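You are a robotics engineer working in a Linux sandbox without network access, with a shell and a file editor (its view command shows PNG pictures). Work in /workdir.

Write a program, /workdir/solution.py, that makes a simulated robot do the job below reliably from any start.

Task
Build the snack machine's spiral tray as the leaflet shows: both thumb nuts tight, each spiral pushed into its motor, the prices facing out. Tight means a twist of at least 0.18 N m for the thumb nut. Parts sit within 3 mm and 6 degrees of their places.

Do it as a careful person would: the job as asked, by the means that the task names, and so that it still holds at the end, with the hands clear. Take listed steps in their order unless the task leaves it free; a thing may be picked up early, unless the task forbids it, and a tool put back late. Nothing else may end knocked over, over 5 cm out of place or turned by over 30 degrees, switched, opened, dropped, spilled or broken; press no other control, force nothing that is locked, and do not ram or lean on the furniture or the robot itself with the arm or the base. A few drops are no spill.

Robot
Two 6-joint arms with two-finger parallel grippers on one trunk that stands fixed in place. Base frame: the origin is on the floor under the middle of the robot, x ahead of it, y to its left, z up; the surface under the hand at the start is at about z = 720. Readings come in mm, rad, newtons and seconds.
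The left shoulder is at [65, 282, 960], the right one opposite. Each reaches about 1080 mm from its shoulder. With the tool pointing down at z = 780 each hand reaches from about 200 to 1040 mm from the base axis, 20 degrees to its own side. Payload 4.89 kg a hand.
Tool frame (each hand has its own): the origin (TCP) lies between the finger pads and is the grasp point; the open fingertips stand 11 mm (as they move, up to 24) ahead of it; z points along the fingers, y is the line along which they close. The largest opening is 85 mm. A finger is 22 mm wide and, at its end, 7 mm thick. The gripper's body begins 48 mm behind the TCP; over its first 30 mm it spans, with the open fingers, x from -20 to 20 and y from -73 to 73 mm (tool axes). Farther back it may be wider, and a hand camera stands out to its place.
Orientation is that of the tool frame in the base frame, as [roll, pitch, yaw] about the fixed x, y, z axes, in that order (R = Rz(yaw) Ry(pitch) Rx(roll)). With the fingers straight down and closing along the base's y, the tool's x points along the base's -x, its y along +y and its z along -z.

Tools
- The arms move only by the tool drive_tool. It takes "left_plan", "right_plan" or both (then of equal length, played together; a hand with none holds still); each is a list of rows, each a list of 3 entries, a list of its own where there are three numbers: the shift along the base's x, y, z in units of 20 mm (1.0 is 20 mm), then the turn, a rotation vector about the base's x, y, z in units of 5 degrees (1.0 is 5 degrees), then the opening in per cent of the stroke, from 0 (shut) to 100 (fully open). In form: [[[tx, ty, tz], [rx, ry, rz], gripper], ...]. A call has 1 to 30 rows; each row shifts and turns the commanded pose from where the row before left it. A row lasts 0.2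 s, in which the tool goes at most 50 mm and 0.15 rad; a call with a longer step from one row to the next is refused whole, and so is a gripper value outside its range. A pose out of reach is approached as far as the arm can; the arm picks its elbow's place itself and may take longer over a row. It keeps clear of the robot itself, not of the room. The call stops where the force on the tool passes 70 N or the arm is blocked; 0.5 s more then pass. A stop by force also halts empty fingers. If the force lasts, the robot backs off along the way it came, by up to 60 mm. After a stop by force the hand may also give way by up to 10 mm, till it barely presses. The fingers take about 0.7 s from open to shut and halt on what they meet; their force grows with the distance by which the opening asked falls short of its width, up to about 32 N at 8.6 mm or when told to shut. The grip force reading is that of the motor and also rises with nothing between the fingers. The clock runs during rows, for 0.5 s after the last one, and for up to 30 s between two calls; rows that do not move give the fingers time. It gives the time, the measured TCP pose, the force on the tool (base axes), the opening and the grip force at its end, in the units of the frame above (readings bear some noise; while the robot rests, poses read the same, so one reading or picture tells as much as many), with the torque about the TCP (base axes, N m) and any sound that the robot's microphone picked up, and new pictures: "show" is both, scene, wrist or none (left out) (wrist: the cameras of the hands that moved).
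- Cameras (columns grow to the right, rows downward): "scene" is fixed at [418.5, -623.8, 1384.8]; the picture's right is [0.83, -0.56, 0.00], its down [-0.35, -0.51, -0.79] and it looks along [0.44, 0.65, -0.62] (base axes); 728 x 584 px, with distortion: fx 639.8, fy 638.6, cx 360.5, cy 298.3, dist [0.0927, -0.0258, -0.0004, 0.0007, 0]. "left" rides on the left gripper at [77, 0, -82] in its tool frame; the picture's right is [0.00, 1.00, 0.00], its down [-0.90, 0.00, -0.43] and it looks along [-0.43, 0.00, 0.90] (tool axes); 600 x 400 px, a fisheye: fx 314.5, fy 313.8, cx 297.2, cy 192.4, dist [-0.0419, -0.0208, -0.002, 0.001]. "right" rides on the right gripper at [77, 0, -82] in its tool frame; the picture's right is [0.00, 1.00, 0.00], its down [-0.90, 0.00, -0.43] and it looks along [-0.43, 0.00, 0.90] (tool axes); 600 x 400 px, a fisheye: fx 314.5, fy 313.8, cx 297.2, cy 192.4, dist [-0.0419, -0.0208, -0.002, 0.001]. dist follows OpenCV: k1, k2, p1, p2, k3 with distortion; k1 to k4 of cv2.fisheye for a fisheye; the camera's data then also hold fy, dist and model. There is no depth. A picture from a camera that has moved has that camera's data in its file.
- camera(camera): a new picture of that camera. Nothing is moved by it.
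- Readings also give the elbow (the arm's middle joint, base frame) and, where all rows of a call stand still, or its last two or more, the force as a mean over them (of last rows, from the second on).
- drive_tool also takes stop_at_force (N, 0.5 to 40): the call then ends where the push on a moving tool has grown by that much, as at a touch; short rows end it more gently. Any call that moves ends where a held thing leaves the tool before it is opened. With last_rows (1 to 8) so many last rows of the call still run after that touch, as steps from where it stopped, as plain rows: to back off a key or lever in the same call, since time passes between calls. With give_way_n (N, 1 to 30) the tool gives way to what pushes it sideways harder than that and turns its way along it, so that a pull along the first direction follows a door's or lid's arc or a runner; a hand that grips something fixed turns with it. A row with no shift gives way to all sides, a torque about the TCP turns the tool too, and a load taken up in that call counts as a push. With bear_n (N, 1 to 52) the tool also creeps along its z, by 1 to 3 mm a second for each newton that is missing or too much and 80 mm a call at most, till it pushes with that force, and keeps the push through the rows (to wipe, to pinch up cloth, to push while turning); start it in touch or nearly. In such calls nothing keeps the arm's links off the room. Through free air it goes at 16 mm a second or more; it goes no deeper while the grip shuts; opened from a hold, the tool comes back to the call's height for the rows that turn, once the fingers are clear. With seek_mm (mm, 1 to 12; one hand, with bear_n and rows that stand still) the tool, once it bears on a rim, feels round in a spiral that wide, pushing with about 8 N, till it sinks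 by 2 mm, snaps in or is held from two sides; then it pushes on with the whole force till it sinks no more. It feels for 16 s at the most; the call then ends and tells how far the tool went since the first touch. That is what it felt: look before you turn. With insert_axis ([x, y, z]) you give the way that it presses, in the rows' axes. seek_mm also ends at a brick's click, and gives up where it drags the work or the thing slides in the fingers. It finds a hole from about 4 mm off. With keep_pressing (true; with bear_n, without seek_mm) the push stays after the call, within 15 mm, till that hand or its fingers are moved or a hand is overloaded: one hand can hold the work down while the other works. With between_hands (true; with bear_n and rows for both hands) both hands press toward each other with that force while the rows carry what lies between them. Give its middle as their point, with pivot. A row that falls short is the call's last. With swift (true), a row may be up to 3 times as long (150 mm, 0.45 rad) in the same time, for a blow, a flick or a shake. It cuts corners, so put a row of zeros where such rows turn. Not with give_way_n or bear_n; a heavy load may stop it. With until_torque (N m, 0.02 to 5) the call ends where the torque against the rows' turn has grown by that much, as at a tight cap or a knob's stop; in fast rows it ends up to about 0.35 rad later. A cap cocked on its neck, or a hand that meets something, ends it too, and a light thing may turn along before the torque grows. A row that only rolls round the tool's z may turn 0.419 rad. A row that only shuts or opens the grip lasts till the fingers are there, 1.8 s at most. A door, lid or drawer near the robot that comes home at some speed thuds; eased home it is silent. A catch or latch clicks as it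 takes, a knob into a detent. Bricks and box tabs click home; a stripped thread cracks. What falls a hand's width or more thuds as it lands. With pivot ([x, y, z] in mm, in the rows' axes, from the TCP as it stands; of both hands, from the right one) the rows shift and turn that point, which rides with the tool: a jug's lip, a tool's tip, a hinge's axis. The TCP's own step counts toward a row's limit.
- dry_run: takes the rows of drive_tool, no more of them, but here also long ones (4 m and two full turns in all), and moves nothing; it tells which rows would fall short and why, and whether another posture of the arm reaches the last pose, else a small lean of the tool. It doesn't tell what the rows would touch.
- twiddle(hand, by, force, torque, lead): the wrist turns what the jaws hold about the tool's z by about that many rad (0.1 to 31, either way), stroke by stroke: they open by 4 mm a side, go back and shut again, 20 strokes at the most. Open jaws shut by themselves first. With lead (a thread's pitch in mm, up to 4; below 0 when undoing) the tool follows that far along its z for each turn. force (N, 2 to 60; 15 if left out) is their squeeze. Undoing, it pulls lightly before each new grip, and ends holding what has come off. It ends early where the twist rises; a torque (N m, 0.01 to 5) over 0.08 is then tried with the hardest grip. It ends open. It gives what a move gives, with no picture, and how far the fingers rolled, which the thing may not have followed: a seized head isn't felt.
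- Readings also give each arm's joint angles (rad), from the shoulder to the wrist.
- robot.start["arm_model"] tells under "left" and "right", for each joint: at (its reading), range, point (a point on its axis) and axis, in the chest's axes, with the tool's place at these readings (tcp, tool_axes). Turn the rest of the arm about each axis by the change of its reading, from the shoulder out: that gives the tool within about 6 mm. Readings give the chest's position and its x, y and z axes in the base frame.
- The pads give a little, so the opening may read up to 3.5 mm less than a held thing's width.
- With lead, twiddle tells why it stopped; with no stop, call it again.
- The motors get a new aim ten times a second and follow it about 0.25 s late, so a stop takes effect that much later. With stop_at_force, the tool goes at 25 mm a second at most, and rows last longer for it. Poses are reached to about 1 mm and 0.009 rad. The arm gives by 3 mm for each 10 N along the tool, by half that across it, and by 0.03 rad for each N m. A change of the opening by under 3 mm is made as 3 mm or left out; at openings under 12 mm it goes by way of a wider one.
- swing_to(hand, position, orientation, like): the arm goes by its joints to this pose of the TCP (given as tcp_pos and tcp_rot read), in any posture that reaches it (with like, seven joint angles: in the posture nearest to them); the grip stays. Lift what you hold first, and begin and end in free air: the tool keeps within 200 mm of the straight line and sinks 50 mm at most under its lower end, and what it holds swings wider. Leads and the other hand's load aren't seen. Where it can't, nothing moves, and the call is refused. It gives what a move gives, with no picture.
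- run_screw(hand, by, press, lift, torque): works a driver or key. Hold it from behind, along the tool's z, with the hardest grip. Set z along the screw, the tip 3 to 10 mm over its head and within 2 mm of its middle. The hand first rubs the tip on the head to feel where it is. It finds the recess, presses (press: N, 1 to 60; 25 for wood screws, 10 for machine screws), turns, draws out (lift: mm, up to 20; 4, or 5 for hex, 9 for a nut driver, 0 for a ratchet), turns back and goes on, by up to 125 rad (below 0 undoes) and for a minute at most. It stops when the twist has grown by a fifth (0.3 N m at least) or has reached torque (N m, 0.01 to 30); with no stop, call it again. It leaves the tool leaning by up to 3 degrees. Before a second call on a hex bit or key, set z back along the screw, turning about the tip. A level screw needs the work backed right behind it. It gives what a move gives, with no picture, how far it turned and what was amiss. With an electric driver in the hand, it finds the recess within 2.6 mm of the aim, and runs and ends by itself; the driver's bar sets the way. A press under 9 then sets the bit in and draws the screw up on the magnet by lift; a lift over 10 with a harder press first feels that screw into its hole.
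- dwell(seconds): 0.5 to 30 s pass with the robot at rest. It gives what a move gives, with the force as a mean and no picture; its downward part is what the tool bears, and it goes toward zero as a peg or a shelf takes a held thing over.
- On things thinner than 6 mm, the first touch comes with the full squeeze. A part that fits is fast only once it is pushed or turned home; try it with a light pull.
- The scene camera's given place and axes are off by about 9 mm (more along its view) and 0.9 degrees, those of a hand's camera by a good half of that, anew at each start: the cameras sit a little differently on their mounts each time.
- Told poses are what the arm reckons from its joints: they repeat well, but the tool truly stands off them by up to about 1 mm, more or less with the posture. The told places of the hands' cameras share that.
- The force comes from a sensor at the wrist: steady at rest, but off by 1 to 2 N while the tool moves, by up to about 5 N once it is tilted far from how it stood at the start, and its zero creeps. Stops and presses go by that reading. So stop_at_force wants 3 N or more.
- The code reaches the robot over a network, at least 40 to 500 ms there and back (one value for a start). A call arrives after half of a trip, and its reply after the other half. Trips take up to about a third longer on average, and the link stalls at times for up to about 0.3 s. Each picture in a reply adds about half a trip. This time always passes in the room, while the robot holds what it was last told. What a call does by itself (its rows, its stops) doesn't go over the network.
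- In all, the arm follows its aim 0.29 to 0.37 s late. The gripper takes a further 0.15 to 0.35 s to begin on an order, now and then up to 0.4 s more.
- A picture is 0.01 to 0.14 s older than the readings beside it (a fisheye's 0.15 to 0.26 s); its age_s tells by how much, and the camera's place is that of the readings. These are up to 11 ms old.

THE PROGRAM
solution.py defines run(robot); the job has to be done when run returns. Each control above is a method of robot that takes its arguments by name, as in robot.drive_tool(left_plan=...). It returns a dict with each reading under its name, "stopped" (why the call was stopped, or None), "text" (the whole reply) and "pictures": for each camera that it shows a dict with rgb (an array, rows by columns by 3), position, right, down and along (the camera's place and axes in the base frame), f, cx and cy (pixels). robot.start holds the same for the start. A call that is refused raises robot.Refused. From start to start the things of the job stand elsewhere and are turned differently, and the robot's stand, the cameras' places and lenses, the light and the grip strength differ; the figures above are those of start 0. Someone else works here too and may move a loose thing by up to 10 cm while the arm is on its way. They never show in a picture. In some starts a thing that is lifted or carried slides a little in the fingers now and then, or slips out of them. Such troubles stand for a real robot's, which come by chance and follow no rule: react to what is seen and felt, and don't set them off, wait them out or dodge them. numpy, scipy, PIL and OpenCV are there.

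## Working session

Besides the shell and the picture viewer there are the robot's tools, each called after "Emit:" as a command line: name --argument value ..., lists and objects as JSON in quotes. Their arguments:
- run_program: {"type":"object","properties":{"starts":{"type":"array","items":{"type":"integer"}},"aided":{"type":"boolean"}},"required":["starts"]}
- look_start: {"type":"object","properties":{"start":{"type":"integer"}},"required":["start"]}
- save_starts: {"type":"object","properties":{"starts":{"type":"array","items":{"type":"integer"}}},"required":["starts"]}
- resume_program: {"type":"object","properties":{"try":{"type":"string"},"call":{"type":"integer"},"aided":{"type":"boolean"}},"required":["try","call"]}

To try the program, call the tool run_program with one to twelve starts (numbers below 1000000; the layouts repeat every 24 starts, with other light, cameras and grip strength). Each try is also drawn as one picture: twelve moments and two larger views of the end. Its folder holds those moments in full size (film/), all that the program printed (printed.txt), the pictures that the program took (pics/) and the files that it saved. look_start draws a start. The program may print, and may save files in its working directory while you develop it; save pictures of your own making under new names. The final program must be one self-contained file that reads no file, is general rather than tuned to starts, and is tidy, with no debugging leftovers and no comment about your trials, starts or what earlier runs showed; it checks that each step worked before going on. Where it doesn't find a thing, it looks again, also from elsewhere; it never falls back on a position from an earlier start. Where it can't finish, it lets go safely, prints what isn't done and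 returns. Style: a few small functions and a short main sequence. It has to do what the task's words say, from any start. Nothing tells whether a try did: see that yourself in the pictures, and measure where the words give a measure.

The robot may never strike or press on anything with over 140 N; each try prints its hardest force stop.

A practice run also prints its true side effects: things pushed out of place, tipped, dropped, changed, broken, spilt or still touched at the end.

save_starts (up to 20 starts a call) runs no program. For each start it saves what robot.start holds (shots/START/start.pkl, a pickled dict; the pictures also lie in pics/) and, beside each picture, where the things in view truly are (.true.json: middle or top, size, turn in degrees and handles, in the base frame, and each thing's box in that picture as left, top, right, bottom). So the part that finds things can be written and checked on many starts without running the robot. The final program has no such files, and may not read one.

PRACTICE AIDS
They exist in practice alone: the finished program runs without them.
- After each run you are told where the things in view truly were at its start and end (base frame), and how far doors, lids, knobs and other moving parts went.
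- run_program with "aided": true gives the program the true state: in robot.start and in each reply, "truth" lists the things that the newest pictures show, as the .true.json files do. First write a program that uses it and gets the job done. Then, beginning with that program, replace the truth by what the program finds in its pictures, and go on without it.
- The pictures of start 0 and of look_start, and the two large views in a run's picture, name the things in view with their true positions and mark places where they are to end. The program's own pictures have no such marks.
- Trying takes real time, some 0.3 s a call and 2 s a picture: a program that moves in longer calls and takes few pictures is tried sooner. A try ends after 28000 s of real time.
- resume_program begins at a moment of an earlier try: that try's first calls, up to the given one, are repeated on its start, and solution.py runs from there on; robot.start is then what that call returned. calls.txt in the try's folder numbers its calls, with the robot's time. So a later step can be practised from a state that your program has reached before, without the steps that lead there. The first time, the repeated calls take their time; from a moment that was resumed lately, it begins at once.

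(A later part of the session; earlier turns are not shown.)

Emit:
run_program --starts '[135,146,147,149,151,152,155,156,160,161,164,166]'

```text
start 135: the program ran to its end; ended at 2156 s after 772 calls; force stops 0; side effects: none; picture: runs/035_start135/film.png
truly, at the start (base frame, mm): spiral tray middle [804.0, 164.0, 763.0], turned -89.0 degrees; spiral motor middle [985.0, -146.0, 748.0], turned 133.0 degrees; spiral motor middle [749.0, -194.0, 748.0], turned 109.0 degrees; spiral motor middle [817.0, -152.0, 748.0], turned 145.0 degrees; spiral motor middle [824.0, -57.0, 748.0], turned -75.0 degrees; clamp bar middle [625.0, 128.0, 726.0], turned -87.0 degrees; wire spiral middle [670.0, 533.0, 750.0], turned 162.0 degrees; wire spiral middle [746.0, 509.0, 750.0], turned 162.0 degrees; wire spiral middle [823.0, 485.0, 750.0], turned 162.0 degrees; wire spiral middle [899.0, 461.0, 750.0], turned 162.0 degrees; lane divider middle [622.0, -103.0, 754.0], turned 0.0 degrees; lane divider middle [657.0, -104.0, 754.0], turned 0.0 degrees; lane divider middle [692.0, -104.0, 754.0], turned 0.0 degrees; blue price tag middle [886.0, -91.0, 744.0], turned -87.0 degrees; purple price tag middle [930.0, -179.0, 744.0], turned -87.0 degrees; orange price tag middle [890.0, -181.0, 744.0], turned -87.0 degrees
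truly, at the end (base frame, mm): spiral tray middle [695.0, 164.0, 763.0], turned -89.0 degrees; spiral motor middle [790.0, 53.0, 754.0], turned -89.0 degrees; spiral motor middle [789.0, 128.0, 754.0], turned -89.0 degrees; spiral motor middle [789.0, 203.0, 754.0], turned -90.0 degrees; spiral motor middle [788.0, 278.0, 754.0], turned -90.0 degrees; clamp bar middle [790.0, 166.0, 788.0], turned -89.0 degrees; wire spiral middle [704.0, 51.0, 750.0], turned -89.0 degrees; wire spiral middle [701.0, 275.0, 750.0], turned -89.0 degrees; wire spiral middle [702.0, 201.0, 750.0], turned -89.0 degrees; wire spiral middle [703.0, 126.0, 750.0], turned -89.0 degrees; lane divider middle [683.0, 89.0, 752.0], turned 91.0 degrees; lane divider middle [683.0, 165.0, 752.0], turned 91.0 degrees; lane divider middle [682.0, 239.0, 752.0], turned 91.0 degrees; blue price tag middle [585.0, 275.0, 742.0], turned -89.0 degrees; purple price tag middle [586.0, 201.0, 742.0], turned -89.0 degrees; orange price tag middle [587.0, 125.0, 742.0], turned -89.0 degrees
Trouble: the left arm did not arrive (stopped in row 5 (left hand): the held thing left the tool; the commanded pose is now the measured one).
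The tray is built.

start 146: the program ran to its end; ended at 2571 s after 979 calls; force stops 0; side effects: none; picture: runs/035_start146/film.png
truly, at the start (base frame, mm): spiral tray middle [831.0, 120.0, 763.0], turned -97.0 degrees; spiral motor middle [805.0, -101.0, 748.0], turned 78.0 degrees; spiral motor middle [938.0, -305.0, 748.0], turned 137.0 degrees; spiral motor middle [844.0, -325.0, 748.0], turned -98.0 degrees; spiral motor middle [1065.0, -158.0, 748.0], turned 133.0 degrees; clamp bar middle [651.0, 88.0, 726.0], turned -86.0 degrees; wire spiral middle [685.0, 435.0, 750.0], turned -160.0 degrees; wire spiral middle [760.0, 462.0, 750.0], turned -160.0 degrees; wire spiral middle [836.0, 490.0, 750.0], turned -160.0 degrees; wire spiral middle [911.0, 517.0, 750.0], turned -160.0 degrees; lane divider middle [636.0, -169.0, 754.0], turned -15.0 degrees; lane divider middle [670.0, -178.0, 754.0], turned -15.0 degrees; lane divider middle [704.0, -187.0, 754.0], turned -15.0 degrees; blue price tag middle [892.0, -100.0, 744.0], turned -106.0 degrees; purple price tag middle [906.0, -197.0, 744.0], turned -106.0 degrees; orange price tag middle [867.0, -187.0, 744.0], turned -106.0 degrees
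truly, at the end (base frame, mm): spiral tray middle [711.0, 121.0, 763.0], turned -96.0 degrees; spiral motor middle [818.0, 223.0, 754.0], turned -96.0 degrees; spiral motor middle [792.0, -1.0, 754.0], turned -96.0 degrees; spiral motor middle [801.0, 73.0, 754.0], turned -96.0 degrees; spiral motor middle [809.0, 148.0, 754.0], turned -96.0 degrees; clamp bar middle [805.0, 111.0, 788.0], turned -97.0 degrees; wire spiral middle [731.0, 232.0, 750.0], turned -96.0 degrees; wire spiral middle [723.0, 156.0, 750.0], turned -96.0 degrees; wire spiral middle [714.0, 85.0, 750.0], turned -98.0 degrees; wire spiral middle [707.0, 10.0, 751.0], turned -96.0 degrees; lane divider middle [707.0, 197.0, 752.0], turned 84.0 degrees; lane divider middle [699.0, 123.0, 752.0], turned 84.0 degrees; lane divider middle [690.0, 48.0, 752.0], turned 84.0 degrees; blue price tag middle [616.0, 245.0, 742.0], turned -96.0 degrees; purple price tag middle [607.0, 170.0, 742.0], turned -96.0 degrees; orange price tag middle [599.0, 97.0, 742.0], turned -97.0 degrees
Trouble: the right arm did not arrive (stopped in row 6 (right hand): the held thing left the tool; the commanded pose is now the measured one).
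Trouble: the left arm did not arrive (stopped in row 5 (left hand): the held thing left the tool; the commanded pose is now the measured one).
Trouble: the left arm did not arrive (stopped in row 5 (left hand): the held thing left the tool; the commanded pose is now the measured one).
The tray is built.

start 147: the program ran to its end; ended at 2293 s after 876 calls; force stops 0; side effects: none; picture: runs/035_start147/film.png
truly, at the start (base frame, mm): spiral tray middle [814.0, 180.0, 763.0], turned -94.0 degrees; spiral motor middle [763.0, -184.0, 748.0], turned -125.0 degrees; spiral motor middle [631.0, -255.0, 748.0], turned 140.0 degrees; spiral motor middle [998.0, -174.0, 748.0], turned -92.0 degrees; spiral motor middle [801.0, -292.0, 748.0], turned -53.0 degrees; clamp bar middle [630.0, 171.0, 726.0], turned -94.0 degrees; wire spiral middle [677.0, 516.0, 750.0], turned 171.0 degrees; wire spiral middle [756.0, 504.0, 750.0], turned 171.0 degrees; wire spiral middle [835.0, 492.0, 750.0], turned 171.0 degrees; wire spiral middle [1054.0, 502.0, 744.0], turned 137.0 degrees; lane divider middle [617.0, -91.0, 754.0], turned 4.0 degrees; lane divider middle [652.0, -89.0, 754.0], turned 4.0 degrees; lane divider middle [687.0, -86.0, 754.0], turned 4.0 degrees; blue price tag middle [856.0, -108.0, 744.0], turned -103.0 degrees; purple price tag middle [876.0, -204.0, 744.0], turned -103.0 degrees; orange price tag middle [837.0, -196.0, 744.0], turned -103.0 degrees
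truly, at the end (base frame, mm): spiral tray middle [702.0, 181.0, 763.0], turned -94.0 degrees; spiral motor middle [803.0, 288.0, 754.0], turned -93.0 degrees; spiral motor middle [794.0, 138.0, 754.0], turned -94.0 degrees; spiral motor middle [798.0, 212.0, 754.0], turned -93.0 degrees; spiral motor middle [790.0, 63.0, 754.0], turned -94.0 degrees; clamp bar middle [796.0, 175.0, 788.0], turned -94.0 degrees; wire spiral middle [712.0, 217.0, 750.0], turned -94.0 degrees; wire spiral middle [717.0, 293.0, 750.0], turned -93.0 degrees; wire spiral middle [708.0, 143.0, 750.0], turned -93.0 degrees; wire spiral middle [703.0, 67.0, 750.0], turned -93.0 degrees; lane divider middle [685.0, 107.0, 752.0], turned 87.0 degrees; lane divider middle [690.0, 182.0, 752.0], turned 87.0 degrees; lane divider middle [695.0, 257.0, 752.0], turned 86.0 degrees; blue price tag middle [600.0, 300.0, 742.0], turned -94.0 degrees; purple price tag middle [596.0, 226.0, 742.0], turned -94.0 degrees; orange price tag middle [592.0, 151.0, 742.0], turned -94.0 degrees
Trouble: the left arm did not arrive (stopped in row 5 (left hand): the held thing left the tool; the commanded pose is now the measured one).
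The tray is built.

start 149: the program ran to its end; ended at 2069 s after 866 calls; force stops 0; side effects: none; picture: runs/035_start149/film.png
truly, at the start (base frame, mm): spiral tray middle [834.0, 195.0, 763.0], turned -94.0 degrees; spiral motor middle [998.0, -124.0, 748.0], turned -137.0 degrees; spiral motor middle [912.0, -239.0, 748.0], turned 93.0 degrees; spiral motor middle [832.0, -210.0, 748.0], turned 23.0 degrees; spiral motor middle [759.0, -174.0, 748.0], turned 105.0 degrees; clamp bar middle [630.0, 252.0, 726.0], turned -98.0 degrees; wire spiral middle [750.0, 514.0, 750.0], turned -179.0 degrees; wire spiral middle [830.0, 516.0, 750.0], turned -179.0 degrees; wire spiral middle [910.0, 517.0, 750.0], turned -179.0 degrees; wire spiral middle [990.0, 519.0, 750.0], turned -179.0 degrees; lane divider middle [621.0, -140.0, 754.0], turned -9.0 degrees; lane divider middle [656.0, -146.0, 754.0], turned -9.0 degrees; lane divider middle [690.0, -151.0, 754.0], turned -9.0 degrees; blue price tag middle [899.0, -42.0, 744.0], turned -95.0 degrees; purple price tag middle [931.0, -135.0, 744.0], turned -95.0 degrees; orange price tag middle [891.0, -132.0, 744.0], turned -95.0 degrees
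truly, at the end (base frame, mm): spiral tray middle [703.0, 196.0, 763.0], turned -94.0 degrees; spiral motor middle [804.0, 303.0, 754.0], turned -93.0 degrees; spiral motor middle [791.0, 79.0, 754.0], turned -93.0 degrees; spiral motor middle [795.0, 153.0, 754.0], turned -93.0 degrees; spiral motor middle [800.0, 228.0, 754.0], turned -93.0 degrees; clamp bar middle [798.0, 191.0, 788.0], turned 87.0 degrees; wire spiral middle [718.0, 308.0, 750.0], turned -93.0 degrees; wire spiral middle [713.0, 232.0, 751.0], turned -93.0 degrees; wire spiral middle [708.0, 157.0, 750.0], turned -93.0 degrees; wire spiral middle [704.0, 83.0, 750.0], turned -93.0 degrees; lane divider middle [695.0, 272.0, 752.0], turned 86.0 degrees; lane divider middle [690.0, 197.0, 752.0], turned 87.0 degrees; lane divider middle [686.0, 122.0, 752.0], turned 86.0 degrees; blue price tag middle [601.0, 315.0, 742.0], turned -94.0 degrees; purple price tag middle [596.0, 240.0, 742.0], turned -94.0 degrees; orange price tag middle [592.0, 165.0, 742.0], turned -93.0 degrees
Trouble: the divider has been moved.
The tray is built.

start 151: the program ran to its end; ended at 2036 s after 779 calls; force stops 0; side effects: none; picture: runs/035_start151/film.png
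truly, at the start (base frame, mm): spiral tray middle [792.0, 165.0, 763.0], turned -92.0 degrees; spiral motor middle [744.0, -215.0, 748.0], turned -149.0 degrees; spiral motor middle [1005.0, -184.0, 748.0], turned -71.0 degrees; spiral motor middle [647.0, -300.0, 748.0], turned -127.0 degrees; spiral motor middle [727.0, -141.0, 748.0], turned 84.0 degrees; clamp bar middle [617.0, 222.0, 726.0], turned -88.0 degrees; wire spiral middle [617.0, 487.0, 750.0], turned 179.0 degrees; wire spiral middle [697.0, 486.0, 750.0], turned 179.0 degrees; wire spiral middle [777.0, 484.0, 750.0], turned 179.0 degrees; wire spiral middle [1054.0, 514.0, 744.0], turned 113.0 degrees; lane divider middle [593.0, -115.0, 754.0], turned 0.0 degrees; lane divider middle [628.0, -115.0, 754.0], turned 0.0 degrees; lane divider middle [663.0, -115.0, 754.0], turned 0.0 degrees; blue price tag middle [807.0, -55.0, 744.0], turned -91.0 degrees; purple price tag middle [846.0, -146.0, 744.0], turned -91.0 degrees; orange price tag middle [806.0, -145.0, 744.0], turned -91.0 degrees
truly, at the end (base frame, mm): spiral tray middle [699.0, 164.0, 763.0], turned -92.0 degrees; spiral motor middle [795.0, 198.0, 754.0], turned -93.0 degrees; spiral motor middle [792.0, 123.0, 754.0], turned -92.0 degrees; spiral motor middle [789.0, 48.0, 754.0], turned -93.0 degrees; spiral motor middle [798.0, 272.0, 754.0], turned -92.0 degrees; clamp bar middle [793.0, 160.0, 788.0], turned -92.0 degrees; wire spiral middle [705.0, 127.0, 750.0], turned -92.0 degrees; wire spiral middle [712.0, 276.0, 750.0], turned -92.0 degrees; wire spiral middle [708.0, 202.0, 750.0], turned -92.0 degrees; wire spiral middle [702.0, 50.0, 751.0], turned -92.0 degrees; lane divider middle [683.0, 90.0, 752.0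], turned 88.0 degrees; lane divider middle [686.0, 165.0, 752.0], turned 87.0 degrees; lane divider middle [689.0, 240.0, 752.0], turned 87.0 degrees; blue price tag middle [595.0, 281.0, 742.0], turned -92.0 degrees; purple price tag middle [592.0, 206.0, 742.0], turned -92.0 degrees; orange price tag middle [589.0, 132.0, 742.0], turned -92.0 degrees
The tray is built.

start 152: the program ran to its end; ended at 2593 s after 1046 calls; force stops 0; side effects: none; picture: runs/035_start152/film.png
truly, at the start (base frame, mm): spiral tray middle [816.0, 175.0, 763.0], turned -99.0 degrees; spiral motor middle [1019.0, -175.0, 748.0], turned 19.0 degrees; spiral motor middle [780.0, -71.0, 748.0], turned 8.0 degrees; spiral motor middle [930.0, -226.0, 748.0], turned -160.0 degrees; spiral motor middle [798.0, -140.0, 748.0], turned 72.0 degrees; clamp bar middle [628.0, 165.0, 726.0], turned -92.0 degrees; wire spiral middle [689.0, 507.0, 750.0], turned 171.0 degrees; wire spiral middle [768.0, 495.0, 750.0], turned 171.0 degrees; wire spiral middle [847.0, 483.0, 750.0], turned 171.0 degrees; wire spiral middle [926.0, 471.0, 750.0], turned 171.0 degrees; lane divider middle [628.0, -136.0, 754.0], turned 2.0 degrees; lane divider middle [663.0, -135.0, 754.0], turned 2.0 degrees; lane divider middle [698.0, -134.0, 754.0], turned 2.0 degrees; blue price tag middle [896.0, -52.0, 744.0], turned -92.0 degrees; purple price tag middle [933.0, -144.0, 744.0], turned -92.0 degrees; orange price tag middle [893.0, -142.0, 744.0], turned -92.0 degrees
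truly, at the end (base frame, mm): spiral tray middle [714.0, 175.0, 763.0], turned -98.0 degrees; spiral motor middle [802.0, 124.0, 754.0], turned -99.0 degrees; spiral motor middle [825.0, 273.0, 754.0], turned -98.0 degrees; spiral motor middle [791.0, 50.0, 754.0], turned -99.0 degrees; spiral motor middle [813.0, 198.0, 754.0], turned -99.0 degrees; clamp bar middle [808.0, 161.0, 788.0], turned 82.0 degrees; wire spiral middle [727.0, 211.0, 750.0], turned -99.0 degrees; wire spiral middle [738.0, 284.0, 751.0], turned -98.0 degrees; wire spiral middle [716.0, 137.0, 750.0], turned -98.0 degrees; wire spiral middle [705.0, 62.0, 751.0], turned -98.0 degrees; lane divider middle [690.0, 103.0, 752.0], turned 81.0 degrees; lane divider middle [702.0, 177.0, 752.0], turned 82.0 degrees; lane divider middle [713.0, 251.0, 752.0], turned 82.0 degrees; blue price tag middle [623.0, 303.0, 742.0], turned -98.0 degrees; purple price tag middle [612.0, 229.0, 742.0], turned -98.0 degrees; orange price tag middle [601.0, 154.0, 742.0], turned -99.0 degrees
Trouble: the left arm did not arrive (stopped in row 5 (left hand): the held thing left the tool; the commanded pose is now the measured one).
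Trouble: the left arm did not arrive (stopped in row 5 (left hand): the held thing left the tool; the commanded pose is now the measured one).
Trouble: the left arm did not arrive (stopped in row 5 (left hand): the held thing left the tool; the commanded pose is now the measured one).
Trouble: the left arm did not arrive (stopped in row 5 (left hand): the held thing left the tool; the commanded pose is now the measured one).
The tray is built.

start 155: the program ran to its end; ended at 1714 s after 686 calls; force stops 0; side effects: none; picture: runs/035_start155/film.png
truly, at the start (base frame, mm): spiral tray middle [775.0, 174.0, 763.0], turned -86.0 degrees; spiral motor middle [1022.0, -127.0, 748.0], turned -174.0 degrees; spiral motor middle [814.0, -155.0, 748.0], turned -75.0 degrees; spiral motor middle [822.0, -318.0, 748.0], turned 4.0 degrees; spiral motor middle [816.0, -253.0, 748.0], turned 134.0 degrees; clamp bar middle [604.0, 104.0, 726.0], turned 89.0 degrees; wire spiral middle [742.0, 511.0, 750.0], turned -177.0 degrees; wire spiral middle [822.0, 515.0, 750.0], turned -177.0 degrees; wire spiral middle [902.0, 520.0, 750.0], turned -177.0 degrees; wire spiral middle [982.0, 525.0, 750.0], turned -177.0 degrees; lane divider middle [668.0, -128.0, 754.0], turned 15.0 degrees; lane divider middle [702.0, -119.0, 754.0], turned 15.0 degrees; lane divider middle [736.0, -110.0, 754.0], turned 15.0 degrees; blue price tag middle [910.0, -80.0, 744.0], turned -88.0 degrees; purple price tag middle [953.0, -168.0, 744.0], turned -88.0 degrees; orange price tag middle [913.0, -170.0, 744.0], turned -88.0 degrees
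truly, at the end (base frame, mm): spiral tray middle [702.0, 175.0, 763.0], turned -86.0 degrees; spiral motor middle [794.0, 218.0, 754.0], turned -86.0 degrees; spiral motor middle [788.0, 294.0, 754.0], turned -86.0 degrees; spiral motor middle [804.0, 69.0, 754.0], turned -86.0 degrees; spiral motor middle [799.0, 144.0, 754.0], turned -86.0 degrees; clamp bar middle [796.0, 180.0, 788.0], turned 94.0 degrees; wire spiral middle [703.0, 289.0, 751.0], turned -86.0 degrees; wire spiral middle [708.0, 213.0, 750.0], turned -86.0 degrees; wire spiral middle [713.0, 137.0, 750.0], turned -85.0 degrees; wire spiral middle [718.0, 64.0, 751.0], turned -86.0 degrees; lane divider middle [695.0, 99.0, 752.0], turned 94.0 degrees; lane divider middle [690.0, 173.0, 752.0], turned 94.0 degrees; lane divider middle [684.0, 249.0, 752.0], turned 94.0 degrees; blue price tag middle [586.0, 280.0, 742.0], turned -86.0 degrees; purple price tag middle [591.0, 204.0, 742.0], turned -86.0 degrees; orange price tag middle [596.0, 130.0, 742.0], turned -86.0 degrees
The tray is built.

start 156: the program ran to its end; ended at 2113 s after 802 calls; force stops 0; side effects: none; picture: runs/035_start156/film.png
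truly, at the start (base frame, mm): spiral tray middle [774.0, 122.0, 763.0], turned -81.0 degrees; spiral motor middle [769.0, -274.0, 748.0], turned -101.0 degrees; spiral motor middle [783.0, -390.0, 748.0], turned -77.0 degrees; spiral motor middle [574.0, -172.0, 748.0], turned -109.0 degrees; spiral motor middle [937.0, -255.0, 748.0], turned 20.0 degrees; clamp bar middle [589.0, 96.0, 726.0], turned -88.0 degrees; wire spiral middle [622.0, 422.0, 750.0], turned -175.0 degrees; wire spiral middle [701.0, 430.0, 750.0], turned -175.0 degrees; wire spiral middle [781.0, 437.0, 750.0], turned -175.0 degrees; wire spiral middle [861.0, 444.0, 750.0], turned -175.0 degrees; lane divider middle [689.0, -149.0, 754.0], turned 3.0 degrees; lane divider middle [723.0, -148.0, 754.0], turned 3.0 degrees; lane divider middle [758.0, -146.0, 754.0], turned 3.0 degrees; blue price tag middle [828.0, -107.0, 744.0], turned -90.0 degrees; purple price tag middle [868.0, -197.0, 744.0], turned -90.0 degrees; orange price tag middle [828.0, -197.0, 744.0], turned -90.0 degrees
truly, at the end (base frame, mm): spiral tray middle [717.0, 121.0, 763.0], turned -81.0 degrees; spiral motor middle [816.0, 98.0, 754.0], turned -81.0 degrees; spiral motor middle [827.0, 24.0, 754.0], turned -81.0 degrees; spiral motor middle [793.0, 247.0, 754.0], turned -82.0 degrees; spiral motor middle [805.0, 173.0, 754.0], turned -81.0 degrees; clamp bar middle [809.0, 135.0, 788.0], turned -81.0 degrees; wire spiral middle [718.0, 158.0, 750.0], turned -81.0 degrees; wire spiral middle [707.0, 232.0, 750.0], turned -80.0 degrees; wire spiral middle [730.0, 85.0, 750.0], turned -81.0 degrees; wire spiral middle [741.0, 10.0, 750.0], turned -81.0 degrees; lane divider middle [704.0, 119.0, 752.0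], turned 99.0 degrees; lane divider middle [693.0, 193.0, 752.0], turned 99.0 degrees; lane divider middle [715.0, 45.0, 752.0], turned -82.0 degrees; blue price tag middle [593.0, 216.0, 742.0], turned -81.0 degrees; purple price tag middle [604.0, 142.0, 742.0], turned -81.0 degrees; orange price tag middle [615.0, 68.0, 742.0], turned -81.0 degrees
Trouble: the motor does not go in.
The tray is built.

start 160: the program ran to its end; ended at 1887 s after 780 calls; force stops 0; side effects: none; picture: runs/035_start160/film.png
truly, at the start (base frame, mm): spiral tray middle [838.0, 226.0, 763.0], turned -99.0 degrees; spiral motor middle [865.0, -199.0, 748.0], turned -45.0 degrees; spiral motor middle [748.0, -240.0, 748.0], turned 178.0 degrees; spiral motor middle [1051.0, -42.0, 748.0], turned -57.0 degrees; spiral motor middle [959.0, -210.0, 748.0], turned 135.0 degrees; clamp bar middle [632.0, 211.0, 726.0], turned -86.0 degrees; wire spiral middle [662.0, 574.0, 750.0], turned 171.0 degrees; wire spiral middle [741.0, 561.0, 750.0], turned 171.0 degrees; wire spiral middle [820.0, 548.0, 750.0], turned 171.0 degrees; wire spiral middle [899.0, 535.0, 750.0], turned 171.0 degrees; lane divider middle [624.0, -56.0, 754.0], turned -5.0 degrees; lane divider middle [659.0, -60.0, 754.0], turned -5.0 degrees; lane divider middle [694.0, -63.0, 754.0], turned -5.0 degrees; blue price tag middle [886.0, -8.0, 744.0], turned -95.0 degrees; purple price tag middle [919.0, -101.0, 744.0], turned -95.0 degrees; orange price tag middle [879.0, -98.0, 744.0], turned -95.0 degrees
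truly, at the end (base frame, mm): spiral tray middle [716.0, 228.0, 763.0], turned -98.0 degrees; spiral motor middle [815.0, 251.0, 754.0], turned -98.0 degrees; spiral motor middle [793.0, 103.0, 754.0], turned -98.0 degrees; spiral motor middle [826.0, 325.0, 754.0], turned -98.0 degrees; spiral motor middle [804.0, 177.0, 754.0], turned -98.0 degrees; clamp bar middle [810.0, 213.0, 788.0], turned 81.0 degrees; wire spiral middle [718.0, 190.0, 750.0], turned -98.0 degrees; wire spiral middle [739.0, 337.0, 751.0], turned -98.0 degrees; wire spiral middle [730.0, 264.0, 750.0], turned -98.0 degrees; wire spiral middle [707.0, 117.0, 750.0], turned -98.0 degrees; lane divider middle [692.0, 156.0, 752.0], turned 82.0 degrees; lane divider middle [703.0, 230.0, 752.0], turned 82.0 degrees; lane divider middle [714.0, 304.0, 752.0], turned 82.0 degrees; blue price tag middle [625.0, 356.0, 742.0], turned -98.0 degrees; purple price tag middle [614.0, 281.0, 742.0], turned -98.0 degrees; orange price tag middle [603.0, 207.0, 742.0], turned -98.0 degrees
The tray is built.

start 161: the program ran to its end; ended at 2377 s after 934 calls; force stops 0; side effects: none; picture: runs/035_start161/film.png
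truly, at the start (base frame, mm): spiral tray middle [817.0, 182.0, 763.0], turned -89.0 degrees; spiral motor middle [1028.0, -210.0, 748.0], turned 168.0 degrees; spiral motor middle [786.0, -234.0, 748.0], turned 77.0 degrees; spiral motor middle [888.0, -279.0, 748.0], turned -86.0 degrees; spiral motor middle [802.0, -26.0, 748.0], turned 23.0 degrees; clamp bar middle [665.0, 232.0, 726.0], turned -91.0 degrees; wire spiral middle [681.0, 532.0, 750.0], turned 171.0 degrees; wire spiral middle [760.0, 519.0, 750.0], turned 171.0 degrees; wire spiral middle [839.0, 506.0, 750.0], turned 171.0 degrees; wire spiral middle [918.0, 494.0, 750.0], turned 171.0 degrees; lane divider middle [625.0, -139.0, 754.0], turned 10.0 degrees; lane divider middle [659.0, -133.0, 754.0], turned 10.0 degrees; lane divider middle [694.0, -127.0, 754.0], turned 10.0 degrees; blue price tag middle [905.0, -41.0, 744.0], turned -82.0 degrees; purple price tag middle [957.0, -124.0, 744.0], turned -82.0 degrees; orange price tag middle [918.0, -130.0, 744.0], turned -82.0 degrees
truly, at the end (base frame, mm): spiral tray middle [774.0, 183.0, 763.0], turned -89.0 degrees; spiral motor middle [868.0, 222.0, 754.0], turned -89.0 degrees; spiral motor middle [868.0, 146.0, 754.0], turned -89.0 degrees; spiral motor middle [869.0, 71.0, 754.0], turned -89.0 degrees; spiral motor middle [867.0, 297.0, 754.0], turned -89.0 degrees; clamp bar middle [868.0, 184.0, 788.0], turned -89.0 degrees; wire spiral middle [784.0, 69.0, 750.0], turned -89.0 degrees; wire spiral middle [782.0, 220.0, 750.0], turned -89.0 degrees; wire spiral middle [781.0, 296.0, 751.0], turned -89.0 degrees; wire spiral middle [783.0, 144.0, 750.0], turned -89.0 degrees; lane divider middle [762.0, 108.0, 752.0],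 turned 91.0 degrees; lane divider middle [762.0, 183.0, 752.0], turned 90.0 degrees; lane divider middle [761.0, 259.0, 752.0], turned 91.0 degrees; blue price tag middle [664.0, 294.0, 742.0], turned -89.0 degrees; purple price tag middle [665.0, 219.0, 742.0], turned -89.0 degrees; orange price tag middle [665.0, 144.0, 742.0], turned -89.0 degrees
Trouble: the right arm did not arrive (stopped in row 17 (right hand): the held thing left the tool; the commanded pose is now the measured one).
Trouble: the right arm did not arrive (stopped in row 4 (right hand): the held thing left the tool; the commanded pose is now the measured one).
Not done: parts keep leaving their seats. Still to fit: divider

start 164: the program ran to its end; ended at 2007 s after 855 calls; force stops 0; side effects: none; picture: runs/035_start164/film.png
truly, at the start (base frame, mm): spiral tray middle [828.0, 160.0, 763.0], turned -87.0 degrees; spiral motor middle [769.0, -44.0, 748.0], turned 124.0 degrees; spiral motor middle [1030.0, -96.0, 748.0], turned 163.0 degrees; spiral motor middle [774.0, -255.0, 748.0], turned -108.0 degrees; spiral motor middle [948.0, -261.0, 748.0], turned 97.0 degrees; clamp bar middle [650.0, 199.0, 726.0], turned -80.0 degrees; wire spiral middle [682.0, 484.0, 750.0], turned 175.0 degrees; wire spiral middle [762.0, 478.0, 750.0], turned 175.0 degrees; wire spiral middle [842.0, 471.0, 750.0], turned 175.0 degrees; wire spiral middle [978.0, 459.0, 749.0], turned 94.0 degrees; lane divider middle [615.0, -120.0, 754.0], turned -3.0 degrees; lane divider middle [650.0, -122.0, 754.0], turned -3.0 degrees; lane divider middle [685.0, -124.0, 754.0], turned -3.0 degrees; blue price tag middle [894.0, -76.0, 744.0], turned -82.0 degrees; purple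 price tag middle [946.0, -160.0, 744.0], turned -82.0 degrees; orange price tag middle [906.0, -165.0, 744.0], turned -82.0 degrees
truly, at the end (base frame, mm): spiral tray middle [701.0, 161.0, 763.0], turned -87.0 degrees; spiral motor middle [789.0, 279.0, 754.0], turned -87.0 degrees; spiral motor middle [793.0, 203.0, 754.0], turned -87.0 degrees; spiral motor middle [797.0, 129.0, 754.0], turned -87.0 degrees; spiral motor middle [801.0, 54.0, 754.0], turned -87.0 degrees; clamp bar middle [796.0, 165.0, 788.0], turned -87.0 degrees; wire spiral middle [703.0, 274.0, 750.0], turned -87.0 degrees; wire spiral middle [707.0, 199.0, 751.0], turned -87.0 degrees; wire spiral middle [711.0, 124.0, 750.0], turned -87.0 degrees; wire spiral middle [715.0, 50.0, 750.0], turned -87.0 degrees; lane divider middle [693.0, 85.0, 752.0], turned 93.0 degrees; lane divider middle [685.0, 235.0, 752.0], turned 93.0 degrees; lane divider middle [689.0, 160.0, 752.0], turned 93.0 degrees; blue price tag middle [586.0, 267.0, 742.0], turned -87.0 degrees; purple price tag middle [590.0, 193.0, 742.0], turned -87.0 degrees; orange price tag middle [594.0, 117.0, 742.0], turned -86.0 degrees
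Trouble: the right arm did not arrive (stopped in row 5 (right hand): the held thing left the tool; the commanded pose is now the measured one).
Trouble: the left arm did not arrive (stopped in row 4 (left hand): the held thing left the tool; the commanded pose is now the measured one).
The tray is built.

start 166: the program ran to its end; ended at 2808 s after 797 calls; force stops 0; side effects: vt spiral3 on the floor; picture: runs/035_start166/film.png
truly, at the start (base frame, mm): spiral tray middle [892.0, 191.0, 763.0], turned -92.0 degrees; spiral motor middle [959.0, -277.0, 748.0], turned -103.0 degrees; spiral motor middle [691.0, -242.0, 748.0], turned 2.0 degrees; spiral motor middle [785.0, -83.0, 748.0], turned 91.0 degrees; spiral motor middle [847.0, -13.0, 748.0], turned -158.0 degrees; clamp bar middle [715.0, 148.0, 726.0], turned -91.0 degrees; wire spiral middle [721.0, 476.0, 750.0], turned -180.0 degrees; wire spiral middle [801.0, 476.0, 750.0], turned -180.0 degrees; wire spiral middle [881.0, 476.0, 750.0], turned -180.0 degrees; wire spiral middle [1109.0, 429.0, 744.0], turned 73.0 degrees; lane divider middle [659.0, -100.0, 754.0], turned 2.0 degrees; lane divider middle [694.0, -99.0, 754.0], turned 2.0 degrees; lane divider middle [729.0, -98.0, 754.0], turned 2.0 degrees; blue price tag middle [946.0, -59.0, 744.0], turned -112.0 degrees; purple price tag middle [950.0, -158.0, 744.0], turned -112.0 degrees; orange price tag middle [913.0, -143.0, 744.0], turned -112.0 degrees
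truly, at the end (base frame, mm): spiral tray middle [697.0, 191.0, 763.0], turned -91.0 degrees; spiral motor middle [789.0, 77.0, 754.0], turned -92.0 degrees; spiral motor middle [791.0, 152.0, 754.0], turned -92.0 degrees; spiral motor middle [793.0, 227.0, 754.0], turned -91.0 degrees; spiral motor middle [795.0, 301.0, 754.0], turned -91.0 degrees; clamp bar middle [793.0, 189.0, 788.0], turned -92.0 degrees; wire spiral middle [708.0, 304.0, 750.0], turned -91.0 degrees; wire spiral middle [706.0, 230.0, 750.0], turned -92.0 degrees; wire spiral middle [704.0, 154.0, 750.0], turned -92.0 degrees; wire spiral middle [401.0, -330.0, 24.0], turned 100.0 degrees; lane divider middle [659.0, -100.0, 754.0], turned 2.0 degrees; lane divider middle [694.0, -99.0, 754.0], turned 2.0 degrees; lane divider middle [729.0, -98.0, 754.0], turned 2.0 degrees; blue price tag middle [946.0, -59.0, 744.0], turned -112.0 degrees; purple price tag middle [950.0, -158.0, 744.0], turned -112.0 degrees; orange price tag middle [913.0, -143.0, 744.0], turned -112.0 degrees
Trouble: the jaws missed the spiral.
Trouble: the tray is not where it was.
Trouble: the left arm did not arrive (stopped in row 4 (left hand): the held thing left the tool; the commanded pose is now the measured one).
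Trouble: something is in the way of the fingers.
Trouble: the left arm did not arrive (None).
Trouble: there is no spiral that can be brought to its place.
Trouble: the spiral is not where it was.
Not done: the same step failed again and again. Still to fit: spiral, divider, divider, divider, blue tag, purple tag, orange tag, green tag
```

```bash
cd /workdir && cp -r dev dev_bak_035 && awk '/install spiral/{n++} n>=4' runs/035_start166/log.txt | cut -c1-230 | head -90
```

```text
1416 c418 p114 === install spiral [   0.7 -112.5   31. ]
1437 c423 p116 examine (spiral[1116.7  427.2  745.2] y163.0 up1.00 r-1, 0.50) moved [-0.4  0.4  1.7 -1.6 -0.3  0.4]
1437 c423 p116 plan hop 20.6 left w50 goal[ -20.3 -112.5   31. ] y0 tilt 39 at [34.1 -3.2 20. ] 
1454 c426 p117 spiral above 0.48 [-0.4  0.3  0.   0.   0.  -0.1]
1456 c427 p117 settle [1086.   445.2  801.8] err [-0.  -0.3  0.4  0.2 -0.1 -0.1] 
1460 c428 p117 feel [ -1.5  -5.  -37. ] left -0.4 F [ 0.5  0.9 -1.1] M [-21.  -3.   0.] gap 59.2 
Trouble: the jaws missed the spiral.
1514 c455 p128 tray tra 0.63 [ 0.  -0.   0.2  0.1  0.   0. ]; tra 0.65 [ 0.3 -0.7 -0.1  0.1 -0.1  0. ]; tra 0.66 [ 0.2 -0.6 -0.2  0.1 -0.   0. ] tray[697.3 191.1 719.9] y-1.4 up1.00
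1556 c466 p132 search (spiral[1114.3  417.7  745.6] y158.9 up0.99 r-8, 0.52) [32s]
1556 c466 p132 survey 
    tray[697.3 191.1 719.9] y-1.4 up1.00
    leaflet[1041.6  110.6  717.6] y-1.5 up1.00
    divider[729.9 -98.9 752.5] y91.5 up1.00
    divider[694.8 -99.9 752.8] y91.6 up1.00
    divider[ 659.7 -101.2  753.1] y91.4 up1.00
    blue tag[947.4 -61.1 742.7] y-21.3 up1.00
    purple tag[ 951.  -159.5  742.1] y-21.6 up1.00
    orange tag[ 913.7 -144.6  743. ] y-21.8 up1.00
    green tag[984.1 -75.9 742.3] y-21.9 up1.00
    spiral[1114.3  417.8  745.4] y159.0 up0.99 r-8 [39s]
1556 c466 p132 === install spiral [   0.7 -112.5   31. ]
1603 c471 p134 examine (spiral[1114.2  418.2  744.1] y159.4 up1.00 r-5, 0.53) moved [-0.1  0.4 -1.3 -3.2  1.4  0.4]
1603 c471 p134 plan hop 16.5 left w50 goal[ -20.3 -112.5   31. ] y0 tilt 38 at [33.7 -1.7 20.2] 
1614 c473 p135 spiral above 0.57 [ 0.5  0.2  0.   0.   0.1 -0. ]
1620 c476 p135 settle [1083.1  430.3  801.2] err [ 0.2 -0.2 -0.2  0.1 -0.2 -0.1] 
1623 c477 p135 feel [  0.    0.  -36.8] left 0.2 F [ 0.4  0.8 -0.9] M [-17.  -6.   4.] gap 59.2 
1628 c479 p135 jaws gap 47.2 F [ 0.8  0.7 -0.2] 
1640 c483 p136 sight spi 0.45 [ 0.  -0.9 -0.  -0.   0.  -0. ]; spi 0.74 [ 0.4 -0.4 -3.6  0.  -0.3  0. ]; ..23..; tra 0.56 [ 0.  0.  0.  0.  0. -0.]; tra 0.59 [ 0.7  0.3  0.3 -0.   0.   0.1]; tra 0.33 [-6.   2.   0.2 -0.   0.   1.8
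1650 c486 p137 jaws gap 47.2 F [-0.8 -1.2 -0.6] 
1671 c494 p137 settle [1083.2  430.1  774.4] err [ 0.4  0.2 -0.1  0.  -0.2 -0.3] 
1673 c495 p137 feel [ -0.   -0.  -15.9] left 6.2 F [0.2 0.6 0.5] M [-19.  -7.   2.] gap 47.2 
1673 c495 p137 put_down spiral[1114.8  418.4  744.1] y159.4 up1.00 r-5 
Trouble: the tray is not where it was.
1721 c520 p148 tray spi 0.19 [-0.  -0.2  0.  -0.   0.  -0. ]; spi 0.19 [5.  0.5 9.  0.  8.2 0. ]; ..26..; tra 0.29 [-0.9  5.  -0.5 -0.  -0.  -2.9]; tra 0.67 [-0.   0.  -0.1  0.  -0.1  0. ]; tra 0.67 [-0.1  0.  -0.   0.1 -0.   0. ]
1763 c531 p152 search (spiral[1116.   420.6  744.5] y158.2 up1.00 r3, 0.54) [39s]
1763 c531 p152 survey 
    tray[697.2 191.1 720. ] y-1.3 up1.00
    leaflet[1038.7  102.9  720.9] y-1.4 up1.00
    divider[729.7 -98.9 752.8] y91.5 up1.00
    divider[694.9 -99.9 752.7] y91.5 up1.00
    divider[ 659.8 -101.1  753. ] y91.3 up1.00
    blue tag[948.2 -60.5 742.2] y-22.3 up1.00
    purple tag[ 951.  -159.4  742. ] y-21.3 up1.00
    orange tag[ 913.7 -144.6  742.8] y-21.6 up1.00
    green tag[985.  -75.1 741.5] y-22.7 up1.00
    spiral[1116.1  420.5  744.6] y158.2 up1.00 r1 [45s]
1763 c531 p152 === install spiral [   0.7 -112.5   31. ]
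1811 c536 p154 examine (spiral[1116.3  420.9  743.6] y158.5 up1.00 r3, 0.52) moved [ 0.2  0.4 -1.  -1.6  0.9  0.3]
1811 c536 p154 plan hop 22.4 left w50 goal[ -20.3 -112.5   31. ] y0 tilt 32 at [27.6  7.  19.2] 
1828 c539 p155 spiral above 0.49 [-0.3 -0.3  0.  -0.  -0.  -0.3]
1834 c542 p155 settle [1084.3  415.2  798.9] err [-0.1  0.2 -0.1  0.3 -0.  -0.1] 
1838 c543 p155 feel [  4.   10.  -35.2] left 0.5 F [-0.1  0.9 -0.8] M [-15. -10.   3.] gap 59.2 
1842 c545 p155 jaws gap 44.8 F [-0.2  0.4  1.7] 
1844 c546 p155 read stopped in row 4 (left hand): the held thing left the tool; the commanded pose is now the   
1845 c547 p155 jaws gap 0.0 F [ 0.4  0.3 -1.8] 
1845 c547 p155 put_down spiral[1116.1  421.8  743.6] y158.2 up1.00 r3 
Trouble: the left arm did not arrive (stopped in row 4 (left hand): the held thing left the tool; the commanded pose is now the measured one).
1897 c573 p166 tray tra 0.68 [-0.   0.  -0.2  0.1 -0.  -0. ]; tra 0.68 [-0.   0.1 -0.1  0.1 -0.   0. ]; tra 0.69 [-0.1  0.2 -0.2  0.1 -0.   0. ] tray[697.2 191.2 719.9] y-1.3 up1.00
1940 c584 p170 search (spiral[1121.5  358.8  744.7] y178.9 up-0.99 r174, 0.54) [28s]
1940 c584 p170 survey 
    tray[697.2 191.2 719.9] y-1.3 up1.00
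    leaflet[1039.7  111.1  718.9] y-1.1 up1.00
    divider[729.6 -99.  753.1] y91.5 up1.00
    divider[ 659.7 -101.   752.9] y91.4 up1.00
    divider[ 694.7 -100.   753.1] y91.5 up1.00
    blue tag[947.7 -61.  742.5] y-21.1 up1.00
    purple tag[ 951.1 -159.4  742.1] y-21.6 up1.00
    orange tag[ 913.9 -144.1  743. ] y-21.8 up1.00
    green tag[985.2 -75.5 741.2] y-21.9 up1.00
    spiral[1121.6  358.9  744.8] y179.0 up-0.99 r172 [33s]
1940 c584 p170 === install spiral [   0.7 -112.5   31. ]
1993 c590 p172 examine (spiral[1121.7  358.8  744.4] y178.8 up-1.00 r176, 0.62) moved [ 0.1 -0.1 -0.4 -4.2 -0.  -0.1]
1993 c590 p172 plan hop 16.5 left w50 goal[   0.7 -112.5   31. ] y0 >> hop 2.2 right w50 goal[   0.7 -112.5   31. ] y0 at [52.2  0.  17.6] tilt 55 at [ 87.2   1.2 -17.9] [5s]
2007 c592 p173 spiral above 0.66 [-1.2  0.   0.  -0.   0.  -0. ]
2016 c597 p173 settle [1033.4  360.7  799.3] err [ 0.5 -1.1 -0.   0.2  0.3  0.5] 
2019 c598 p173 read  the left forearm leant on something, up to 14 N 
2019 c598 p173 feel [ -0.  -0. -37.] left 2.8 F [ 1.1  0.2 -1.2] M [ -7. -11.  14.] gap 59.2 
2020 c599 p173 read  the left forearm leant on something, up to 14 N 
2022 c600 p173 read  the left forearm leant on something, up to 13 N 
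Trouble: something is in the way of the fingers.
2066 c623 p184 tray tra 0.66 [ 0.  -0.  -0.1  0.1 -0.  -0. ]; tra 0.66 [ 0.1 -0.2 -0.2  0.1 -0.1 -0. ]; tra 0.66 [ 0.  -0.1 -0.2  0.1 -0.  -0. ] tray[697.3 191.  719.8] y-1.4 up1.00
2109 c634 p188 search (spiral[1121.7  358.9  744.9] y178.9 up-0.98 r168, 0.54) [26s]
2174 c644 p192 search (spiral[1121.7  359.1  744.4] y179.0 up-0.99 r171, 0.57) [26s]
2174 c644 p192 survey 
    tray[697.3 191.  719.8] y-1.4 up1.00
    leaflet[1038.6  110.3  719.7] y-1.5 up1.00
    divider[730.  -99.  752.4] y91.5 up1.00
    divider[694.9 -99.9 752.8] y91.6 up1.00
    divider[ 659.8 -101.   753. ] y91.4 up1.00
    blue tag[947.7 -61.2 742.4] y-20.7 up1.00
```

```bash
cd /workdir && grep -n "inspect (divider\|examine (divider\|install divider" runs/035_start161/log.txt | cut -c1-170
```

```text
290:1679 c629 p160 === install divider [-12.  75.  32.]
291:1696 c633 p162 examine (divider[ 693.3 -127.1  753.8] y100.1 up1.00, 0.67) moved [ 0.3  0.1  0.3 -0.   0.   0.2]
304:1762 c660 p167 examine (divider[760.8 260.1 752.3] y-179.2 up1.00, 0.71) moved [ 0.9  1.9  0.4 -0.   0.   0.1]
305:1762 c660 p167 === install divider [-12.   0.  32.]
306:1772 c664 p169 examine (divider[ 659. -133.  754.] y100.1 up1.00, 0.64) moved [ 0.3  0.3  0.3 -0.  -0.   0.1]
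317:1819 c690 p174 examine (divider[761.5 183.  752.1] y-179.4 up1.00, 0.71) moved [ 0.8 -0.   0.5 -0.  -0.  -0.1]
318:1819 c690 p174 === install divider [-12. -75.  32.]
319:1830 c694 p176 examine (divider[ 624.6 -139.4  754. ] y100.2 up1.00, 0.59) moved [ 0.1  0.1  0.6  0.  -0.   0.3]
330:1868 c717 p181 examine (divider[762.  108.2 751.9] y-179.0 up1.00, 0.72) moved [ 0.2  0.   0.2 -0.  -0.   0.3]
336:1882 c725 p185 inspect (divider[760.5 260.2 751.6] y0.5 up1.00, 0.68) moved [ 0.2  2.  -0.1 -0.   0.   0.1]
337:1882 c725 p185 inspect (divider[761.7 183.2 751.7] y0.3 up1.00, 0.70) moved [ 0.8  0.  -0.1  0.  -0.1 -0.2]
338:1882 c725 p185 inspect (divider[762.  108.1 751.9] y1.0 up1.00, 0.66) moved [ 0.4 -0.1  0.1 -0.  -0.1  0.5]
339:1882 c725 p185 === install divider [-12.  75.  32.]
341:1899 c729 p187 examine (divider[760.6 260.3 752. ] y0.9 up1.00, 0.71) moved [ 0.6 -0.2  0.4 -0.  -0.   0. ]
418:2249 c896 p237 inspect (divider[761.8 183.  751.1] y0.5 up1.00, 0.71) moved [ 1.1  0.  -0.4  0.   0.  -0.2]
419:2249 c896 p237 inspect (divider[762.  107.8 751.5] y1.0 up1.00, 0.66) moved [ 0.4 -0.2 -0.1 -0.   0.   0.3]
420:2249 c896 p237 inspect (divider[760.7 260.2 751. ] y0.6 up1.00, 0.69) moved [ 1.   2.3 -0.4 -0.   0.  -0.1]
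425:2249 c896 p237 === install divider [-12.  75.  32.]
427:2266 c900 p239 examine (divider[760.5 260.1 751.9] y0.8 up1.00, 0.71) moved [-0.4 -0.4  0.8 -0.  -0.   0.1]
433:2286 c908 p243 inspect (divider[761.7 183.3 751.8] y0.5 up1.00, 0.72) moved [ 1.1 -0.  -0.1  0.   0.  -0.2]
434:2286 c908 p243 inspect (divider[761.8 108.3 752.2] y1.0 up1.00, 0.69) moved [ 0.3 -0.1  0.2 -0.   0.   0.3]
439:2286 c908 p243 inspect (divider[760.6 260.3 751.7] y0.5 up1.00, 0.70) moved [ 1.   2.  -0.1 -0.   0.  -0.2]
440:2286 c908 p243 === install divider [-12.  75.  32.]
442:2304 c912 p245 examine (divider[760.7 260.1 752.2] y0.8 up1.00, 0.72) moved [-0.1 -0.2  0.6 -0.   0.   0.2]
448:2324 c920 p249 inspect (divider[761.8 183.4 751.8] y0.4 up1.00, 0.70) moved [ 1.1 -0.   0.1  0.   0.  -0.3]
449:2324 c920 p249 inspect (divider[762.  108.4 752.2] y1.0 up1.00, 0.65) moved [ 0.4  0.   0.4 -0.   0.   0.3]
454:2324 c920 p249 inspect (divider[760.7 260.3 751.5] y0.6 up1.00, 0.68) moved [ 0.9  1.9 -0.1 -0.   0.  -0.1]
455:2324 c920 p249 === install divider [-12.  75.  32.]
457:2342 c924 p251 examine (divider[760.8 260.2 751.9] y0.9 up1.00, 0.71) moved [-0.1 -0.1  0.5 -0.   0.   0.2]
463:2362 c932 p255 inspect (divider[761.7 183.1 751.8] y0.4 up1.00, 0.72) moved [ 1.1  0.  -0.1  0.   0.  -0.3]
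464:2362 c932 p255 inspect (divider[761.9 108.1 752.2] y1.0 up1.00, 0.68) moved [ 0.4 -0.   0.1 -0.   0.   0.3]
469:2362 c932 p255 inspect (divider[760.6 260.3 751.5] y0.6 up1.00, 0.70) moved [ 0.9  2.1 -0.3 -0.   0.  -0.1]
```

```bash
cd /workdir && ls -ld --time-style=full-iso runs/035_* | awk '{print $7,$9}'; awk '/install spiral/{n++} n>=8' runs/035_start166/log.txt | grep -v "^    " | cut -c1-230 | head -60
```

```text
06:45:45.084158818 runs/035_start135
06:51:39.572175764 runs/035_start146
06:45:33.756158276 runs/035_start147
06:42:24.100149209 runs/035_start149
06:40:34.784143983 runs/035_start151
06:55:03.020185490 runs/035_start152
06:37:11.540134267 runs/035_start155
06:41:52.036147676 runs/035_start156
06:40:30.820143794 runs/035_start160
06:49:09.980168613 runs/035_start161
06:44:02.100153894 runs/035_start164
06:56:04.952188451 runs/035_start166
2174 c644 p192 === install spiral [   0.7 -112.5   31. ]
2227 c650 p194 examine (spiral[1121.7  359.1  744.7] y179.1 up-0.99 r173, 0.62) moved [ 0.2  0.1  0.3 -1.6 -0.2  0.1]
2227 c650 p194 plan hop 16.3 left w50 goal[   0.7 -112.5   31. ] y0 >> hop 2.2 right w50 goal[   0.7 -112.5   31. ] y0 at [52.2  0.  17.6] tilt 46 at [ 81.   -0.2 -19.5] [5s]
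2242 c653 p195 spiral above 0.59 [-0.8 -0.3  0.   0.   0.1 -0.1]
2251 c658 p195 settle [1039.7  352.4  800.8] err [ 0.2 -0.  -0.2  0.1 -0.   0.2] 
2254 c659 p195 feel [  0.1   5.1 -36.4] left 0.8 F [ 1.5  1.  -1.1] M [-14.   1.   3.] gap 59.2 
2258 c661 p195 jaws gap 49.6 F [ 1.5  1.  -1.5] 
2278 c667 p197 in_hand spi 0.60 [-0.  -0.1 -0.   0.   0.1  0. ]; spi 0.62 [ 0.2 -0.3 -1.4  0.1 -0.1  0.1]; spi 0.61 [ 0.2 -0.2 -1.3  0.  -0.   0. ] 
2287 c672 p197 settle [ 628.1  -17.5 1059.7] err [ 0.1  0.1 -0.1 -0.2  0.   0.1] 
2291 c673 p197 feel [20.7 30.  -5.4] left -0.3 F [ 0.6 -0.7  1.5] M [-12.   6.  10.] gap 59.2 
2294 c675 p197 jaws gap 49.1 F [-2.1  0.2  1.2] 
2300 c678 p197 jaws gap 0.0 F [-0.8 -0.9  0. ] 
2300 c678 p197 put_down spiral[695.2  78.5 750.7] y-1.4 up1.00 r0 
Trouble: the left arm did not arrive (None).
2340 c695 p203 read  heard: thud, thud 
2353 c704 p208 tray tra 0.67 [ 0.  -0.   0.   0.1 -0.   0. ]; tra 0.67 [ 0.  -0.  -0.   0.1 -0.   0. ]; tra 0.68 [ 0.   0.  -0.   0.1 -0.   0. ] tray[697.3 191.  720. ] y-1.4 up1.00
2395 c715 p212 search (spiral[1229.6  364.1  782.8] y-24.2 up0.86 r-13, 0.13) [23s]
2457 c725 p216 search (spiral[1120.5  358.8  744.4] y178.8 up-1.00 r176, 0.00) [19s]
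2499 c734 p220 search (spiral[679.  231.5 805.2] y-11.7 up0.80 r-31, 0.36) [29s]
2499 c734 p220 survey 
2499 c734 p220 === install spiral [   0.7 -112.5   31. ]
Trouble: there is no spiral that can be brought to its place.
2572 c757 p231 tray tra 0.67 [-0.   0.  -0.5  0.  -0.1  0. ]; tra 0.68 [-0.2  0.2 -0.3  0.1 -0.1  0. ]; tra 0.68 [-0.2  0.2 -0.4  0.  -0.   0. ] tray[697.1 191.2 719.7] y-1.3 up1.00
2614 c768 p235 search (spiral[1253.1  314.6  776.9] y-14.7 up-0.48 r-127, 0.12) [24s]
2676 c778 p239 search (spiral[1120.5  358.8  744.4] y178.8 up-1.00 r176, 0.00) [18s]
2718 c787 p243 search (spiral[682.1 226.3 802.5] y-9.3 up-0.40 r-115, 0.37) [26s]
2718 c787 p243 survey 
2718 c787 p243 === install spiral [   0.7 -112.5   31. ]
2762 c791 p245 tray tra 0.68 [ 0.   0.   0.5 -0.  -0.  -0. ]; tra 0.70 [ 0.2  0.1  0.6  0.   0.  -0. ]; tra 0.54 [-0.5  0.1 -0.6 -0.2 -0.   0.1] tray[697.3 191.3 720.6] y-1.4 up1.00
2762 c791 p245 examine (spiral[694.3 220.9 806.7] y-3.2 up0.09 r84, 0.33) moved [  6.6  -4.5   4.3 102.9  -5.1 -37.3]
2770 c795 p247 tray tra 0.62 [-0.   0.   0.5  0.   0.1  0. ]; tra 0.64 [-0.2  0.2  0.4  0.   0.1  0. ]; tra 0.65 [-0.3  0.2  0.4  0.   0.   0. ] tray[697.1 191.5 720.4] y-1.3 up1.00
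2770 c795 p247 examine (spiral[689.1 225.3 802.8] y-8.9 up0.95 r-2, 0.27) moved [ 1.5 -0.2  0.5 23.1 -3.2 -8. ]
2770 c795 p247 search (spiral[720.9 283.9 839.5] y25.8 up0.13 r-70, 0.30) [30s]
Trouble: the spiral is not where it was.
Not done: the same step failed again and again. Still to fit: spiral, divider, divider, divider, blue tag, purple tag, orange tag, green tag
```

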